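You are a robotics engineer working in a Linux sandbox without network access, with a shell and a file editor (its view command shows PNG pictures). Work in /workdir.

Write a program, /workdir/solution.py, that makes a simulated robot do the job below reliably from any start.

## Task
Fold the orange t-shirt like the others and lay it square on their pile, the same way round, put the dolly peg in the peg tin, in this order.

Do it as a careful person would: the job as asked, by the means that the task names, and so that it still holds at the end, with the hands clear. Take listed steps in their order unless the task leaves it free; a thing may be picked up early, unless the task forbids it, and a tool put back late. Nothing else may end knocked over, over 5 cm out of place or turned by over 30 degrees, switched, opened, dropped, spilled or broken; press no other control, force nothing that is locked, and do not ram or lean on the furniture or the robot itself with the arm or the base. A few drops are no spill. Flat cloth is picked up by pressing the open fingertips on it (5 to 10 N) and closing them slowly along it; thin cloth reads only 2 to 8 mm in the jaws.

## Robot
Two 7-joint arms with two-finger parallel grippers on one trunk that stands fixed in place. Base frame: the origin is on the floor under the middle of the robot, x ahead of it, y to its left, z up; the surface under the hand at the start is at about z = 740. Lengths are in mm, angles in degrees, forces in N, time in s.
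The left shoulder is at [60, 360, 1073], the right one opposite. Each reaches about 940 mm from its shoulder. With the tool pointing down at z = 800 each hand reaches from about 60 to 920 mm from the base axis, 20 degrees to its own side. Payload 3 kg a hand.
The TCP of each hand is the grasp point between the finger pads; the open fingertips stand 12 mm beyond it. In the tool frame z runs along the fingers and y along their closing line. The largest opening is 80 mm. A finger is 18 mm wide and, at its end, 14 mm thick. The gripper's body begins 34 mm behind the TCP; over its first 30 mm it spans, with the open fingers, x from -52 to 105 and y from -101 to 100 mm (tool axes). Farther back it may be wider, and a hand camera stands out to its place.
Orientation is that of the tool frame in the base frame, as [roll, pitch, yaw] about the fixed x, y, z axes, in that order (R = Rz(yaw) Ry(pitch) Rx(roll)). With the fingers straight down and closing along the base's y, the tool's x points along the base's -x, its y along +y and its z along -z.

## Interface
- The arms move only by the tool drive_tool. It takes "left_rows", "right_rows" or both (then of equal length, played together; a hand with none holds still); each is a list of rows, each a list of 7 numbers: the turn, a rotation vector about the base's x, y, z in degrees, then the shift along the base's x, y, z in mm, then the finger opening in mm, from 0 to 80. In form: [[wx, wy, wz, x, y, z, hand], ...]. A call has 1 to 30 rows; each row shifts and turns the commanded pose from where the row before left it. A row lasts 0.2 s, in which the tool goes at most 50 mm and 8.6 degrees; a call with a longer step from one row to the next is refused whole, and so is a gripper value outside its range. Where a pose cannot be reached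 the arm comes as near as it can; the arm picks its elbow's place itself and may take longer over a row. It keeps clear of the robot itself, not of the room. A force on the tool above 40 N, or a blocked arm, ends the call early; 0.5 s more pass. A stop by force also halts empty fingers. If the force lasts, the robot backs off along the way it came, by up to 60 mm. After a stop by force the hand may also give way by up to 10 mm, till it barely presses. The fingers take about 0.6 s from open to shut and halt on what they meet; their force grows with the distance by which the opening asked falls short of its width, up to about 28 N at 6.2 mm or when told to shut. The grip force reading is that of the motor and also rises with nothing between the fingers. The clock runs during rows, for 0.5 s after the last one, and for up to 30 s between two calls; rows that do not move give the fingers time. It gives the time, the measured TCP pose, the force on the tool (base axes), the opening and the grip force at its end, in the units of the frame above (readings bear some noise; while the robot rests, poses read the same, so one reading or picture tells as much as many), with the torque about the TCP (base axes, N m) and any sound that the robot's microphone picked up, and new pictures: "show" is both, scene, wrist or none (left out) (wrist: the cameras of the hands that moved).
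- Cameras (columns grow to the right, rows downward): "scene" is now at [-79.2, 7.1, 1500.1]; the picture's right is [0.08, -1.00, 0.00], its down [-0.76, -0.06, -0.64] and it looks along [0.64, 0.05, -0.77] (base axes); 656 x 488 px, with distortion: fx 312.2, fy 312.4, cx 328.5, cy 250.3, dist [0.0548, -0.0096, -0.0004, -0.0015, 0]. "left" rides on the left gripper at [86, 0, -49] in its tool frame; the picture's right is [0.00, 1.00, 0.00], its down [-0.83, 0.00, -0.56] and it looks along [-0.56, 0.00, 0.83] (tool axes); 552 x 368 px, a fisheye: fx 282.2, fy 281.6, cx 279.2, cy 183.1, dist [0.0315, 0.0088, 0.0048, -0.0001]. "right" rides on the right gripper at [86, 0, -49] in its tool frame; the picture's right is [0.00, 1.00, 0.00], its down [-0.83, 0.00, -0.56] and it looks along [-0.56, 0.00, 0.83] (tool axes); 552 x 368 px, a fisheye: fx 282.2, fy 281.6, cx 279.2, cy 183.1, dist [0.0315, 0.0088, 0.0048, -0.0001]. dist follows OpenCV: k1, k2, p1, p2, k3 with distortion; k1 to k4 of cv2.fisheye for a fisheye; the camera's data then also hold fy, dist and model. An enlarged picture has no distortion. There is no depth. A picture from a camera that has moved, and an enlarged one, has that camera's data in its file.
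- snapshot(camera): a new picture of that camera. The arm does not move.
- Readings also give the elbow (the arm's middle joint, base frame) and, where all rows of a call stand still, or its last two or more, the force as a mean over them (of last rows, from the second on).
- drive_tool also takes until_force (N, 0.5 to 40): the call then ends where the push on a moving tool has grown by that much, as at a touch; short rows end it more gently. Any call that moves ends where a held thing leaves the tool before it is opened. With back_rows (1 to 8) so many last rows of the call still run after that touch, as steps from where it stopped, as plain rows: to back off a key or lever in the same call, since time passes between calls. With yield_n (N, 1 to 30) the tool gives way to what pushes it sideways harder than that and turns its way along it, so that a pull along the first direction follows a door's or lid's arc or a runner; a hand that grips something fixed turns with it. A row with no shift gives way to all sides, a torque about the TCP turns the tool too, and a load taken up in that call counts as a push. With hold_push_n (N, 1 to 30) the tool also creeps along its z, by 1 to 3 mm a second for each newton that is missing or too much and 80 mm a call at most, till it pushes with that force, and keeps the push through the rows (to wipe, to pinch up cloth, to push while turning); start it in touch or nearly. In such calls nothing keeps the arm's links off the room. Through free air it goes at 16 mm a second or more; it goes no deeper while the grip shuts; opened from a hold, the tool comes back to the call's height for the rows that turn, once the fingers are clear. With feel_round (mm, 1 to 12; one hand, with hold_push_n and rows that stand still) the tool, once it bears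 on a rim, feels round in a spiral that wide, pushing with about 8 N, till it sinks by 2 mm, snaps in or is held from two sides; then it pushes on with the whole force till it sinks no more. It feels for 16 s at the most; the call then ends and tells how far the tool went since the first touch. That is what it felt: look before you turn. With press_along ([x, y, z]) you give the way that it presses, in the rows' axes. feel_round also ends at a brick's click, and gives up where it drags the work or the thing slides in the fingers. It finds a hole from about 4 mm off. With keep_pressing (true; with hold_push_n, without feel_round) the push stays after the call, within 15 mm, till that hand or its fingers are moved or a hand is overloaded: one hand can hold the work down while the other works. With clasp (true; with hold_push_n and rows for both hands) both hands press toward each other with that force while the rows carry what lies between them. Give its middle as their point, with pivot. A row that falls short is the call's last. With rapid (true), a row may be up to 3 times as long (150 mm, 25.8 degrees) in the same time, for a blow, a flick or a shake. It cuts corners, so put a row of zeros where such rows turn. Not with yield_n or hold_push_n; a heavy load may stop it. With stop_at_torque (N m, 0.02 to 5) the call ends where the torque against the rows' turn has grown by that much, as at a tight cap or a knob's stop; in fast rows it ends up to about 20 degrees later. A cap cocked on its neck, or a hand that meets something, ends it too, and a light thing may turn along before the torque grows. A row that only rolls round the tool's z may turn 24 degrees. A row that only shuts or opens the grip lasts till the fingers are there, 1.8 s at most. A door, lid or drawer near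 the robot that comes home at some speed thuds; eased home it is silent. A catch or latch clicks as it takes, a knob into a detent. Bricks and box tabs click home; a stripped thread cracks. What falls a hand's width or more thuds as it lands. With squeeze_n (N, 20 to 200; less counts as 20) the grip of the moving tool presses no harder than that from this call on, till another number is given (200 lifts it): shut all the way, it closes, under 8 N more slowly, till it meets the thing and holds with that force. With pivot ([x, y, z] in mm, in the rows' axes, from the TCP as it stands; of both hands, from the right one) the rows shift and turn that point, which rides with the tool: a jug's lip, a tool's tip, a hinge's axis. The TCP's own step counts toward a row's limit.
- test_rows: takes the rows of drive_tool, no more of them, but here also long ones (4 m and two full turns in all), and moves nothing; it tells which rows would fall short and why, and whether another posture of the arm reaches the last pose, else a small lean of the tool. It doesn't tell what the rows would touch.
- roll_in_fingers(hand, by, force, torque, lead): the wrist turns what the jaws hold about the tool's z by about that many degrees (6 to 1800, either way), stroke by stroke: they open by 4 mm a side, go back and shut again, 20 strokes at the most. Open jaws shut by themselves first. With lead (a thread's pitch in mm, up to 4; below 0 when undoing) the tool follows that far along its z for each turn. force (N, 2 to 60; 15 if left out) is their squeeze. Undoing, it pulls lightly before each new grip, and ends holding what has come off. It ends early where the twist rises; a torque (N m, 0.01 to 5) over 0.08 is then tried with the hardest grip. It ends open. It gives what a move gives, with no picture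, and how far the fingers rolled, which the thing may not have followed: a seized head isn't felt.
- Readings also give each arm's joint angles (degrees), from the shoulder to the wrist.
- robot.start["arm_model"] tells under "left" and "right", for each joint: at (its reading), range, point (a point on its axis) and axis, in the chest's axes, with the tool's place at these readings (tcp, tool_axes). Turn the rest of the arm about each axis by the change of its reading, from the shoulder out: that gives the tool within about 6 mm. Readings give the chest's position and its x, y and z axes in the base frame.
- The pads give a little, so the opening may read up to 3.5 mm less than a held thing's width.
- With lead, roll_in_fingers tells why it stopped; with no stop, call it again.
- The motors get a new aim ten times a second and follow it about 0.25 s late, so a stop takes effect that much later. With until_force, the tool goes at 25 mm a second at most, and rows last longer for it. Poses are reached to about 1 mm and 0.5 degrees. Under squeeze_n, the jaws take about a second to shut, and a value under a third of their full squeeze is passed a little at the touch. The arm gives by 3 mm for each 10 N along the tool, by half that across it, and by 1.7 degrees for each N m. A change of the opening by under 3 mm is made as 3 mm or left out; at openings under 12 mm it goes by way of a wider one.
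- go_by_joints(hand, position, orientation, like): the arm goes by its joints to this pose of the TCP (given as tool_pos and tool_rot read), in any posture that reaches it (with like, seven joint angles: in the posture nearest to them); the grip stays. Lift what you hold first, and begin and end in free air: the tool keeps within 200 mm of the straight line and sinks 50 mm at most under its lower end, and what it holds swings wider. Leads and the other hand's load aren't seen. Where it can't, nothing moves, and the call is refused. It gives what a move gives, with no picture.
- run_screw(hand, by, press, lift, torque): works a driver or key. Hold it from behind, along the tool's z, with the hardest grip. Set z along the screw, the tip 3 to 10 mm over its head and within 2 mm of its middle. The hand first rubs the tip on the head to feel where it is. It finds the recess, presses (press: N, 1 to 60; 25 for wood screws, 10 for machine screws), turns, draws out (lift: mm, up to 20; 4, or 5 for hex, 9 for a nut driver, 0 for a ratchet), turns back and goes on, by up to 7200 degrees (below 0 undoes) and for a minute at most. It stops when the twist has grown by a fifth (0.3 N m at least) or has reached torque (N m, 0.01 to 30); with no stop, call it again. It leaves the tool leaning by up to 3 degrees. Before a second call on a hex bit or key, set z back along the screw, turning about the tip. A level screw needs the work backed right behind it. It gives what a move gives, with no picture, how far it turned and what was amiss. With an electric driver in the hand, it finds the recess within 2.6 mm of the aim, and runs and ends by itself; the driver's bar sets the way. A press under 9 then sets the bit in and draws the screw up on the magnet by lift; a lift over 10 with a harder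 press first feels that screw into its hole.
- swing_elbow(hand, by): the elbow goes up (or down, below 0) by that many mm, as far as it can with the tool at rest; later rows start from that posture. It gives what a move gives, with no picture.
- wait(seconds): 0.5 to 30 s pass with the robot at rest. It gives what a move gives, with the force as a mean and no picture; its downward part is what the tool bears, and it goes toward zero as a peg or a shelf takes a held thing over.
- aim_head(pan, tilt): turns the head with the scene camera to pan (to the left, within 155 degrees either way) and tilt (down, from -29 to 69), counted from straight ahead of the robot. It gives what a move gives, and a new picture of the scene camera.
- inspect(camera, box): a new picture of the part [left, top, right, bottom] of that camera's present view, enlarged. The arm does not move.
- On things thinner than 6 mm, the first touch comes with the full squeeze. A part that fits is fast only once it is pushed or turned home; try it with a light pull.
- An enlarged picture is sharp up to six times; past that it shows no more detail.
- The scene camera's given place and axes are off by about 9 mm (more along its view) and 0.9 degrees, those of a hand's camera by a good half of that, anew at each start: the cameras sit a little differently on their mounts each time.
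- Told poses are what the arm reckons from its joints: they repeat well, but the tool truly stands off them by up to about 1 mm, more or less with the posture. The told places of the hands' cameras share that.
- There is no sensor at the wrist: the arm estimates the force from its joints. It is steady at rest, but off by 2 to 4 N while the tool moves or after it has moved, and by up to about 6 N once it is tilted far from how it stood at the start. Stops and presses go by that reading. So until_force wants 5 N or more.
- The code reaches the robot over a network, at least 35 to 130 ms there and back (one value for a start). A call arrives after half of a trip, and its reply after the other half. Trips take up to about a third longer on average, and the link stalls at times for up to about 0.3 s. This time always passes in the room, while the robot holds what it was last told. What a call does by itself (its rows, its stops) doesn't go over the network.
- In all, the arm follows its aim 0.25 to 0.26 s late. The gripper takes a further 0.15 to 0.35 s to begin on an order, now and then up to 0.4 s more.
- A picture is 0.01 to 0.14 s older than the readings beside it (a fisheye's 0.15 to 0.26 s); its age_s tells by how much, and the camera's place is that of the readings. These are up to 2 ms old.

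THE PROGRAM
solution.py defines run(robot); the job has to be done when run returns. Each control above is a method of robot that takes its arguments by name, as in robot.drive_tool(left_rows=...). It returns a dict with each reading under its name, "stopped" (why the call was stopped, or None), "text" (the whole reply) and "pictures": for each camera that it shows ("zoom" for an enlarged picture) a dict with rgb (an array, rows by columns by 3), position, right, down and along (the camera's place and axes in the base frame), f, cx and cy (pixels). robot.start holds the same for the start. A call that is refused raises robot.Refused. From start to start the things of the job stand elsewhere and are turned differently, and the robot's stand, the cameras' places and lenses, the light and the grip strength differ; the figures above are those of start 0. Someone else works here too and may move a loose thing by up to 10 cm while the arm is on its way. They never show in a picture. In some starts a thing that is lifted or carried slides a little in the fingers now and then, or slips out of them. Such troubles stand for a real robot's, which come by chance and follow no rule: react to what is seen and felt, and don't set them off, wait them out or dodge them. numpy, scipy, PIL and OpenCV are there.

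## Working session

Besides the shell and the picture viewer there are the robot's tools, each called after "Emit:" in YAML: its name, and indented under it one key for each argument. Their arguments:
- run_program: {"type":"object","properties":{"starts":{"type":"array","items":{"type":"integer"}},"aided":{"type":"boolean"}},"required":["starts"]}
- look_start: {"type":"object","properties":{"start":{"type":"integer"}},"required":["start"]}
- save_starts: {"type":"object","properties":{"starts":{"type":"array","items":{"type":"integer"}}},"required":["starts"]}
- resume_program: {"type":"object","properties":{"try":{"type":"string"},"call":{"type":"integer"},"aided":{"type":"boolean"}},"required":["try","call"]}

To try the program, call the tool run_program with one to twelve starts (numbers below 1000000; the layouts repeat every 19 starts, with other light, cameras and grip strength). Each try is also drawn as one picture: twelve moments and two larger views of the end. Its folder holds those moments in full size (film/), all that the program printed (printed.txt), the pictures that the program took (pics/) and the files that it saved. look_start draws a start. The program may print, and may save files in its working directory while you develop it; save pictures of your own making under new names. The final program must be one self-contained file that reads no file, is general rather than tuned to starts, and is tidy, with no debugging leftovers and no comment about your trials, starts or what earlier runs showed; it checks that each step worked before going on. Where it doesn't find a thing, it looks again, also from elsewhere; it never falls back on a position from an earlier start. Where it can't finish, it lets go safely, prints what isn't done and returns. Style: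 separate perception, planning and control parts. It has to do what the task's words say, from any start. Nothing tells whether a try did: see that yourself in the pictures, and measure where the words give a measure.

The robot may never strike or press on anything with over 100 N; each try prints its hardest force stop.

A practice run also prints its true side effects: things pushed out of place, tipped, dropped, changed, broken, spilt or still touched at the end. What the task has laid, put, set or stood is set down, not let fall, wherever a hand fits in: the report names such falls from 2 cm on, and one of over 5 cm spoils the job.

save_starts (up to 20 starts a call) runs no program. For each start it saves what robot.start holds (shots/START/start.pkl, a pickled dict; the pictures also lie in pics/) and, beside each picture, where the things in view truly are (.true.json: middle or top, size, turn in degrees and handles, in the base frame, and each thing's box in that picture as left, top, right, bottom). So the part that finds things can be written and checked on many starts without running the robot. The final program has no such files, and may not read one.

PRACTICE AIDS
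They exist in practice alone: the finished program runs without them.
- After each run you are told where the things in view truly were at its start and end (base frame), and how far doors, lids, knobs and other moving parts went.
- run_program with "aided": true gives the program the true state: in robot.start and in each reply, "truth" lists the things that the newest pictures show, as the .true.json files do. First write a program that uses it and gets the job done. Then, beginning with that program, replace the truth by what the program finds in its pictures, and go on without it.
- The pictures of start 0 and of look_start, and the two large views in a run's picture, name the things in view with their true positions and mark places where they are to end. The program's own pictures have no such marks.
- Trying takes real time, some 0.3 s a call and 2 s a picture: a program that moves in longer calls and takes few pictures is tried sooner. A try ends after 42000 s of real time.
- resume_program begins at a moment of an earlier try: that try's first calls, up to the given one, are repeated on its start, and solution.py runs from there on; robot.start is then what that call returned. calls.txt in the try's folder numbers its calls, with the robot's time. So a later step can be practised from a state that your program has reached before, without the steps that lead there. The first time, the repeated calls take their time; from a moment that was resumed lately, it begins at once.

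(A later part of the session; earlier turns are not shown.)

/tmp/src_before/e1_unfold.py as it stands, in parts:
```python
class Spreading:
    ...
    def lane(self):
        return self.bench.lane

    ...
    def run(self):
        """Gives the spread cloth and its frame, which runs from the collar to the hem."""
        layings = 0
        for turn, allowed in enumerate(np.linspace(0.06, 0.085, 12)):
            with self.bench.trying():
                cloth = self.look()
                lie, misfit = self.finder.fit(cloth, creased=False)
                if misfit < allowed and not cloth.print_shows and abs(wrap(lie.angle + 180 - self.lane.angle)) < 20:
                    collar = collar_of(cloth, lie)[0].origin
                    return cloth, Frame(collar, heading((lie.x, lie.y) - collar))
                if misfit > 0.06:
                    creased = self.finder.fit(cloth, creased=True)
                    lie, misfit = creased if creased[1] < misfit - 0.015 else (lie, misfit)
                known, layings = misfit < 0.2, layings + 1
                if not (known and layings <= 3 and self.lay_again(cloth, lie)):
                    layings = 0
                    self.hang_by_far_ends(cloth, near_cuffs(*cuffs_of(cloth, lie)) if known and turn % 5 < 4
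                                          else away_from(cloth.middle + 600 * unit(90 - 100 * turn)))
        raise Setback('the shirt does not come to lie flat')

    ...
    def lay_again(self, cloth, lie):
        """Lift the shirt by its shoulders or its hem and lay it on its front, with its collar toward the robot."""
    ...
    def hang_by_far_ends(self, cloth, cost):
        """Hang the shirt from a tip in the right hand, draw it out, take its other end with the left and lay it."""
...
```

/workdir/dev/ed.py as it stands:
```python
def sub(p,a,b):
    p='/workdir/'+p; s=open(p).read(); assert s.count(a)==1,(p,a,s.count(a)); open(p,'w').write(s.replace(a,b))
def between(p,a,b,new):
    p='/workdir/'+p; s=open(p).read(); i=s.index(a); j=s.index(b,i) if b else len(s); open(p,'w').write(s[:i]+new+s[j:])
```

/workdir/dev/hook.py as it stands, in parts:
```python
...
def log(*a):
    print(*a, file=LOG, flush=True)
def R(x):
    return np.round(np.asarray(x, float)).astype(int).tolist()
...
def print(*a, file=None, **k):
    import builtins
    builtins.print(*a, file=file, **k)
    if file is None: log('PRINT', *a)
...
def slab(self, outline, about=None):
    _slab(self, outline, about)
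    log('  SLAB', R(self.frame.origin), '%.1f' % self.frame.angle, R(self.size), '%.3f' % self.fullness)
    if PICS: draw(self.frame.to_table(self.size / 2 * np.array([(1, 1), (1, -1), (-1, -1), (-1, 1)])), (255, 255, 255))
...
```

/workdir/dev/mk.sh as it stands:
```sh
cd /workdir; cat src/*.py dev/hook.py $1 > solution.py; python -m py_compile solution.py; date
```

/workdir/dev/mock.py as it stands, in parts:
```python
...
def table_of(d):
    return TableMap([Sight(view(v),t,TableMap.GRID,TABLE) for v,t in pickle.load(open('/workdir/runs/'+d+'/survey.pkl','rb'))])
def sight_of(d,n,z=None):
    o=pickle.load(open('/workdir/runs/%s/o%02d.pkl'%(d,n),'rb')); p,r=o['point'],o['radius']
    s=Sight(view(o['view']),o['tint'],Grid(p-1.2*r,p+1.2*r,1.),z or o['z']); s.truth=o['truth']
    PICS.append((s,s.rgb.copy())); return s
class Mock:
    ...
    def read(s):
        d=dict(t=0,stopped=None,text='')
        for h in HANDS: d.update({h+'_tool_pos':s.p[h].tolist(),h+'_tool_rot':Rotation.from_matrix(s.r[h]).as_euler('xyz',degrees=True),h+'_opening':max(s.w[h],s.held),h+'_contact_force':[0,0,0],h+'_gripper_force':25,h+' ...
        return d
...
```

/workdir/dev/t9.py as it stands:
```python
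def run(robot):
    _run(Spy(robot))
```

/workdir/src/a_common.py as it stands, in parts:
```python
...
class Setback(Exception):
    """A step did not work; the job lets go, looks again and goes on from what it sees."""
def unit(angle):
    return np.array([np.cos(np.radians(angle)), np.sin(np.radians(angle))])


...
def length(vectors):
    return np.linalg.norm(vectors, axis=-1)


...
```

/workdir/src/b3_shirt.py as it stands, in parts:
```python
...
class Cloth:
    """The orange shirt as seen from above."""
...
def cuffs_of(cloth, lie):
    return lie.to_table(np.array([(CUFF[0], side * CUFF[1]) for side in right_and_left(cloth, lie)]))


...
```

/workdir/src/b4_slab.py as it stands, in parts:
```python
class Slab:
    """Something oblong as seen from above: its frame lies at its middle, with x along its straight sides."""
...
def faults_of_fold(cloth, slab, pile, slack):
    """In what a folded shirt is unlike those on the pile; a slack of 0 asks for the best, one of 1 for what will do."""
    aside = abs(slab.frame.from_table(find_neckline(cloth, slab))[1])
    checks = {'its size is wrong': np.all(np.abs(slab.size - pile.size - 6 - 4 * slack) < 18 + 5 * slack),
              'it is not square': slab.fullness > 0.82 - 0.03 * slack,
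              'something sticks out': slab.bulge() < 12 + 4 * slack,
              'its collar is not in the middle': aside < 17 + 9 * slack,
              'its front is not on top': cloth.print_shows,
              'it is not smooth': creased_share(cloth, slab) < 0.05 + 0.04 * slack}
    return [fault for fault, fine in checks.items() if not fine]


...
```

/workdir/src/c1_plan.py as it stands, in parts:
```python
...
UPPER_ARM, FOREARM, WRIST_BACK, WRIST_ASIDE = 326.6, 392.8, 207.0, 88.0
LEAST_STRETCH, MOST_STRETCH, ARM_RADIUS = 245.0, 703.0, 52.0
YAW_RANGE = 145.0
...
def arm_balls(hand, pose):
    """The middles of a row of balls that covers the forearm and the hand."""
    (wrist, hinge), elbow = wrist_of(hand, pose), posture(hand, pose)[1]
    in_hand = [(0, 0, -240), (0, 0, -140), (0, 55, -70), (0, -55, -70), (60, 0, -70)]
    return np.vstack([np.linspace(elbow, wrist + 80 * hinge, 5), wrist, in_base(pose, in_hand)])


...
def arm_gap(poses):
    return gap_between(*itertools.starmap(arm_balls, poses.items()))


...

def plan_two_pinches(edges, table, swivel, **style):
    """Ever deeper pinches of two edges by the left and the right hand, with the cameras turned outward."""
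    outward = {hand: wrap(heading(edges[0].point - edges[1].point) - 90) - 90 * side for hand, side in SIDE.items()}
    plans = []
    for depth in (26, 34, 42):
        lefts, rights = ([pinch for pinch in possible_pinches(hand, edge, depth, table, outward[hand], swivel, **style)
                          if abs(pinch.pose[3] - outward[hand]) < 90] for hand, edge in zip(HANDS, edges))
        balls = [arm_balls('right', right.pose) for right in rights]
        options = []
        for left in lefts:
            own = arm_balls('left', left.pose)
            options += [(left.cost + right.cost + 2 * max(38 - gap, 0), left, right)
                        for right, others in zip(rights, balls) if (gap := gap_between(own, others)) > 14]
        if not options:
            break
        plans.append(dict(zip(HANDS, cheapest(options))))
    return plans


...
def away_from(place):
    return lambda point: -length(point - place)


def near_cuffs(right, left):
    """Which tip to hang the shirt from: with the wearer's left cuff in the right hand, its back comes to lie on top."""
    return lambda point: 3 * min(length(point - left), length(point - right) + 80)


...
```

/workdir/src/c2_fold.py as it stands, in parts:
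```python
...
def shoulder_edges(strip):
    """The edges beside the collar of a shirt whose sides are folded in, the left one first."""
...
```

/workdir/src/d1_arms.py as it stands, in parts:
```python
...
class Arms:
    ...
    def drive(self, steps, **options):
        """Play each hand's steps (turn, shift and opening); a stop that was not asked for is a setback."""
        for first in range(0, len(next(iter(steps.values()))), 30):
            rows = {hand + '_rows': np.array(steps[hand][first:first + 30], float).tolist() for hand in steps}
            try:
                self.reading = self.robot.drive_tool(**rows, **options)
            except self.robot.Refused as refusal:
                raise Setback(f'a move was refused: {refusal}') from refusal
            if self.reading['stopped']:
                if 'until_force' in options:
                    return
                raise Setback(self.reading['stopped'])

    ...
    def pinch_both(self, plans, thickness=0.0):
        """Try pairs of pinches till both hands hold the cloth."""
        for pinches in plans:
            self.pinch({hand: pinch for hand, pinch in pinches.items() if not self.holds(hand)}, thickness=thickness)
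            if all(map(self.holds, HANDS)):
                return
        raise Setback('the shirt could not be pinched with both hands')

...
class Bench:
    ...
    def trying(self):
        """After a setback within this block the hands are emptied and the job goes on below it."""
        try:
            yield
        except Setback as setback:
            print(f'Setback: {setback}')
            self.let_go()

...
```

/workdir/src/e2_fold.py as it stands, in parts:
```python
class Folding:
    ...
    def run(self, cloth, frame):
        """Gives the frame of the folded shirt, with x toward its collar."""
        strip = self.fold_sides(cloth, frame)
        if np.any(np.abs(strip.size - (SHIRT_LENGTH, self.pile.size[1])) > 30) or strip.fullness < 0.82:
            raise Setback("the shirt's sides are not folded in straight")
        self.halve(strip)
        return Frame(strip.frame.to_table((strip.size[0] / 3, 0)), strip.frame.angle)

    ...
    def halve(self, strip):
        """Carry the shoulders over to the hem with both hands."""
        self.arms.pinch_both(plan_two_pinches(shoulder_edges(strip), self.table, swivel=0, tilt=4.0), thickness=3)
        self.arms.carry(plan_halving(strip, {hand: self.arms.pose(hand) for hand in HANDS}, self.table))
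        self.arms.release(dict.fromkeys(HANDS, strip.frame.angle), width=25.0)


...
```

```bash
cd /workdir && cat > /tmp/e.py <<'EOF'
exec(open('/workdir/dev/ed.py').read())
sub('src/e1_unfold.py','''        layings = 0
        for turn, allowed in enumerate(np.linspace(0.06, 0.085, 12)):''','''        layings, sides = 0, itertools.cycle((70, 180, 70, -70))
        for allowed in np.linspace(0.06, 0.085, 12):''')
between('src/e1_unfold.py','                known, layings = misfit','        raise Setback(\'the shirt does not come to lie flat','''                layings += 1
                if not (misfit < 0.14 and layings <= 3 and self.lay_again(cloth, lie)):
                    layings = 0
                    self.hang_by_far_ends(cloth, near_cuffs(*cuffs_of(cloth, lie)) if misfit < 0.095
                                          else away_from(cloth.middle - 600 * unit(self.lane.angle + next(sides))))
''')
sub('src/b4_slab.py','np.abs(slab.size - pile.size - 6 - 4 * slack) < 18 + 5 * slack','np.abs(slab.size - pile.size - (9, 7)) < 17 + 5 * slack')
EOF
python /tmp/e.py; grep -n -A12 "^LOOK 10 " runs/034_start229/log.txt | cut -c1-230; grep -A3 "^LOOK 1 " runs/034_start2*/log.txt | grep SLAB | cut -c1-100
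cat > /tmp/r.py <<'EOF'
exec(open('/workdir/dev/mock.py').read())
import builtins
P=builtins.print
d='034_start229'; t=table_of(d); c=Cloth(sight_of(d,10)); s=Slab(c.outline,9)
for p in plan_two_pinches(shoulder_edges(s),t,swivel=0,tilt=4.):
    P({h:R(q.pose) for h,q in p.items()},arm_gap({h:q.pose for h,q in p.items()}))
    b=[arm_balls(h,q.pose) for h,q in p.items()]
P(R(length(b[0][:,None]-b[1])-104)); P(R(b[0]),R(b[1]))
EOF
python /tmp/r.py
```

```text
99:LOOK 10 call 111 [[743, -73, 746], [765, -160, 764], [471, -180, 760], [474, -87, 772]] [353, -178, 742] 0.48 787.0
100-  COLLAR [348, -175] 11 3.6
101-  SIDES [348, -175] 8.7 [[94, 90, 91, 93, 88], [76, 91, 89, 77, 70]] None
102-  SLAB [559, -137] 10.7 [431, 189] 0.853
103-STRIP
104-t=255/973 pinch.pinch.travel l[356, -100, 812, -79, -5, 5] f[1, 0, -2] w40.0 g0 r[365, -231, 812, 101, 1, -2] f[0, 0, 1] w40.6 g0 stopped in row 8 (left hand): the arm was blocked (arm near the other arm); the commanded pose i
105-PRINT Setback: stopped in row 8 (left hand): the arm was blocked (arm near the other arm); the commanded pose is now the measured one
106-t=256/974 look.travel.rise l[353, -70, 1031, -80, -5, 5] f[-1, 0, -1] w50.1 g0 r[366, -261, 1031, 101, 1, -3] f[-1, 0, 0] w80.0 g0 
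107-t=264/978 look.look.travel r[537, -78, 1180, 105, -6, 23] f[0, 0, 0] w80.0 g0 
108-LOOK 11 call 119 [[743, -73, 746], [765, -160, 764], [471, -180, 760], [474, -87, 772]] [353, -178, 742] 0.48 787.0
109-  LANE [340, -180] 12.0
110-  FIT False [ 759.  -113.3  187.8    1.     0.6    0.  1000. ] 0.97 0.65 misfit 0.599 area 70415.0 print False
111-  FIT True [ 777.7 -193.5  190.6    1.     1.    91.3  -15.6] 0.98 0.95 misfit 0.112 area 70415.0 print False
runs/034_start228/log.txt-  SLAB [440, -389] 3.3 [216, 178] 0.910
runs/034_start229/log.txt-  SLAB [397, -506] 178.5 [217, 179] 0.909
runs/034_start230/log.txt-  SLAB [541, -406] 178.0 [216, 178] 0.907
runs/034_start231/log.txt-  SLAB [443, -722] 2.2 [217, 179] 0.912
runs/034_start232/log.txt-  SLAB [398, -741] 3.9 [218, 179] 0.906
runs/034_start235/log.txt-  SLAB [493, -547] 6.1 [217, 179] 0.906
runs/034_start243/log.txt-  SLAB [438, -623] 2.3 [216, 178] 0.912
runs/034_start244/log.txt-  SLAB [386, -661] 1.3 [217, 179] 0.911
runs/034_start245/log.txt-  SLAB [391, -282] 5.1 [215, 177] 0.908
runs/034_start246/log.txt-  SLAB [501, -449] 1.2 [217, 179] 0.913
{'left': [354, -102, 752, -79, -5, 5], 'right': [364, -231, 752, 101, -3, -4]} 35.82473634980403
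{'left': [362, -100, 752, -79, -5, 5], 'right': [372, -229, 752, 101, -3, -4]} 35.824736349804056
{'left': [370, -99, 752, -79, -5, 5], 'right': [380, -228, 752, 101, -3, -4]} 35.82473634980403
[[347, 323, 322, 343, 384, 446, 421, 480, 524, 537, 571], [315, 271, 250, 256, 288, 354, 332, 385, 426, 442, 475], [306, 241, 195, 178, 195, 265, 250, 293, 328, 349, 381], [322, 239, 168, 119, 109, 185, 179, 207, 232, 260, 291], [359, 266, 176, 96, 43, 122, 132, 132, 141, 180, 206], [387, 296, 212, 139, 91, 161, 144, 142, 165, 173, 218], [322, 231, 147, 79, 50, 103, 63, 85, 136, 130, 173], [405, 310, 217, 130, 57, 103, 82, 47, 72, 63, 115], [481, 387, 295, 208, 131, 159, 133, 70, 82, 36, 107], [457, 358, 260, 163, 70, 112, 126, 61, 36, 66, 99], [493, 397, 303, 213, 130, 178, 170, 113, 107, 100, 155]]
[[196, 155, 1288], [206, 104, 1202], [216, 52, 1116], [227, 1, 1030], [237, -51, 945], [304, -7, 947], [348, -77, 990], [357, -86, 891], [417, -82, 825], [310, -103, 818], [353, -34, 815]] [[235, -291, 1340], [240, -268, 1244], [246, -244, 1147], [252, -220, 1051], [258, -196, 955], [286, -271, 951], [366, -243, 991], [372, -237, 891], [322, -242, 818], [430, -222, 826], [387, -291, 819]]
```

```bash
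cd /workdir && cat > /tmp/e.py <<'EOF'
exec(open('/workdir/dev/ed.py').read())
sub('src/e2_fold.py','''        self.arms.pinch_both(plan_two_pinches(shoulder_edges(strip), self.table, swivel=0, tilt=4.0), thickness=3)
''','''        for room in (ARM_ROOM, 1.6 * ARM_ROOM):
            with self.bench.trying():
                plans = plan_two_pinches(shoulder_edges(strip), self.table, swivel=0, room=room, tilt=4.0)
                self.arms.pinch_both(plans, thickness=3)
                break
        else:
            raise Setback("the shirt's shoulders could not be pinched")
''')
sub('src/c1_plan.py','def plan_two_pinches(edges, table, swivel, **style):','def plan_two_pinches(edges, table, swivel, room=ARM_ROOM, **style):')
sub('src/c1_plan.py','max(38 - gap, 0)','max(room - gap, 0)')
sub('src/c1_plan.py','LEAST_STRETCH, MOST_STRETCH, ARM_RADIUS = 245.0, 703.0, 52.0','LEAST_STRETCH, MOST_STRETCH, ARM_RADIUS, ARM_ROOM = 245.0, 703.0, 52.0, 38.0')
sub('src/e2_fold.py','strip.fullness < 0.82','strip.fullness < 0.79')
sub('src/d1_arms.py',"""                if 'until_force' in options:
                    return""","""                if 'until_force' in options or 'left the tool' in self.reading['stopped']:
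                    return""")
sub('src/d1_arms.py','a stop that was not asked for is a setback.','to run into something unasked is a setback.')
EOF
python /tmp/e.py; python /tmp/q.py 2>&1 | tail -20
python - <<'EOF'
import pickle,glob
for d in sorted(glob.glob('/workdir/runs/034_*')):
    last=None
    n=0
    for l in open(d+'/log.txt'):
        if l.startswith('LOOK'): n=int(l.split()[1])
        if l.startswith('STACKED'): break
    t=pickle.load(open(d+'/o%02d.pkl'%n,'rb'))['truth']
    if d.endswith('230'): print(t)
    print(d[-3:],[(x['name'][:12],x.get('top_z'),x.get('size'),x.get('lies_open')) for x in t if 'shirt' in x['name']])
EOF
```

```text
227 Frame(origin=array([748.5, -21.8]), angle=np.float64(9.766532723904637)) 4.764713287353516
-> the shirt does not lie square on the pile
212 Frame(origin=array([ 678.9, -257.6]), angle=np.float64(22.638553815961156)) 5.523759841918945
-> 
Setback: the orange shirt is not in sight
-> 
-> 
214 Frame(origin=array([673.3, -93.3]), angle=np.float64(18.740789160212444)) 5.494724988937378
-> 
228 [('orange t-shi', 819.0, None, 0.27), ('folded green', None, [189.0, 229.0, 21.0], None), ('folded red t', None, [189.0, 229.0, 21.0], None)]
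229 [('orange t-shi', 830.0, None, 0.26), ('folded green', None, [189.0, 229.0, 21.0], None), ('folded red t', None, [189.0, 229.0, 21.0], None)]
[{'name': 'orange t-shirt', 'centre': [526.0, -403.0, 794.0], 'corners': [[424.0, -484.0, 785.0], [629.0, -499.0, 785.0], [639.0, -329.0, 803.0], [437.0, -310.0, 791.0]], 'top_z': 819.0, 'own_corners': [[616.0, -382.0, 788.0], [605.0, -427.0, 792.0], [507.0, -454.0, 792.0], [539.0, -358.0, 791.0]], 'lies_open': 0.28, 'neck': [648.0, -427.0, 783.0]}, {'name': 'dolly peg', 'centre': [740.0, 235.0, 748.0], 'size': [100.0, 16.0, 16.0], 'yaw': -168.0, 'tilt': 0, 'foot_top_z': [740.0, 756.0]}, {'name': 'peg tin', 'top': [815.0, -405.0, 744.0], 'size': [124.0, 94.0], 'yaw': -77.0}, {'name': 'folded green t-shirt', 'centre': [545.0, -425.0, 771.0], 'size': [189.0, 229.0, 21.0], 'yaw': -89.0, 'tilt': 0, 'foot_top_z': [761.0, 782.0]}, {'name': 'yellow two-by-two brick', 'centre': [466.0, 570.0, 752.0], 'size': [32.0, 32.0, 23.0], 'yaw': 94.0, 'tilt': 0, 'foot_top_z': [740.0, 763.0]}, {'name': 'blue two-by-four brick', 'centre': [464.0, 646.0, 752.0], 'size': [64.0, 32.0, 23.0], 'yaw': -91.0, 'tilt': 0, 'foot_top_z': [740.0, 763.0]}, {'name': 'folded red t-shirt', 'centre': [554.0, -407.0, 750.0], 'size': [189.0, 229.0, 21.0], 'yaw': -95.0, 'tilt': 0, 'foot_top_z': [738.0, 762.0]}, {'name': 'yellow two-by-two brick', 'centre': [464.0, 721.0, 752.0], 'size': [32.0, 32.0, 23.0], 'yaw': 86.0, 'tilt': 0, 'foot_top_z': [740.0, 763.0]}, {'name': 'yellow two-by-two brick', 'centre': [526.0, 721.0, 752.0], 'size': [32.0, 32.0, 23.0], 'yaw': -92.0, 'tilt': 0, 'foot_top_z': [740.0, 763.0]}, {'name': 'blue two-by-two brick', 'centre': [583.0, 601.0, 752.0], 'size': [32.0, 32.0, 23.0], 'yaw': 87.0, 'tilt': 0, 'foot_top_z': [740.0, 763.0]}, {'name': 'clear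 blue two-by-two brick', 'centre': [586.0, 664.0, 752.0], 'size': [32.0, 32.0, 23.0], 'yaw': -94.0, 'tilt': 0, 'foot_top_z': [740.0, 763.0]}, {'name': 'peg tin', 'centre': [815.0, -405.0, 755.0], 'size': [130.0, 100.0, 30.0], 'yaw': -77.0, 'tilt': 0, 'foot_top_z': [740.0, 770.0]}, {'name': 'black two-by-two brick', 'centre': [582.0, 723.0, 752.0], 'size': [32.0, 32.0, 23.0], 'yaw': 94.0, 'tilt': 0, 'foot_top_z': [740.0, 763.0]}]
230 [('orange t-shi', 819.0, None, 0.28), ('folded green', None, [189.0, 229.0, 21.0], None), ('folded red t', None, [189.0, 229.0, 21.0], None)]
231 [('orange t-shi', 817.0, None, 0.26), ('folded green', None, [189.0, 229.0, 21.0], None), ('folded red t', None, [189.0, 229.0, 21.0], None)]
232 [('orange t-shi', 816.0, None, 0.26), ('folded green', None, [189.0, 229.0, 21.0], None), ('folded red t', None, [189.0, 229.0, 21.0], None)]
235 [('orange t-shi', 820.0, None, 0.25), ('folded green', None, [189.0, 229.0, 21.0], None), ('folded red t', None, [189.0, 229.0, 21.0], None)]
243 [('orange t-shi', 817.0, None, 0.27), ('folded green', None, [189.0, 229.0, 21.0], None), ('folded red t', None, [189.0, 229.0, 21.0], None)]
244 [('orange t-shi', 815.0, None, 0.28), ('folded green', None, [189.0, 229.0, 21.0], None), ('folded red t', None, [189.0, 229.0, 21.0], None)]
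245 [('orange t-shi', 825.0, None, 0.26), ('folded green', None, [189.0, 229.0, 21.0], None), ('folded red t', None, [189.0, 229.0, 21.0], None)]
246 [('orange t-shi', 827.0, None, 0.24), ('folded green', None, [189.0, 229.0, 21.0], None), ('folded red t', None, [189.0, 229.0, 21.0], None)]
```

```bash
cd /workdir && sh dev/mk.sh dev/t9.py && python -m pyflakes <(cat src/*.py) 2>&1 | head; awk 'length>120' src/*.py
```

```text
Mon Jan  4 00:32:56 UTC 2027
python3.13: No module named pyflakes
    """Where the colour is the table's usual one, and where it drifts off that only slowly, as it does with the light."""
    at_shoulder, at_elbow = (np.degrees(np.arccos(np.clip((UPPER_ARM ** 2 + a ** 2 - b ** 2) / (2 * UPPER_ARM * a), -1, 1)))
```

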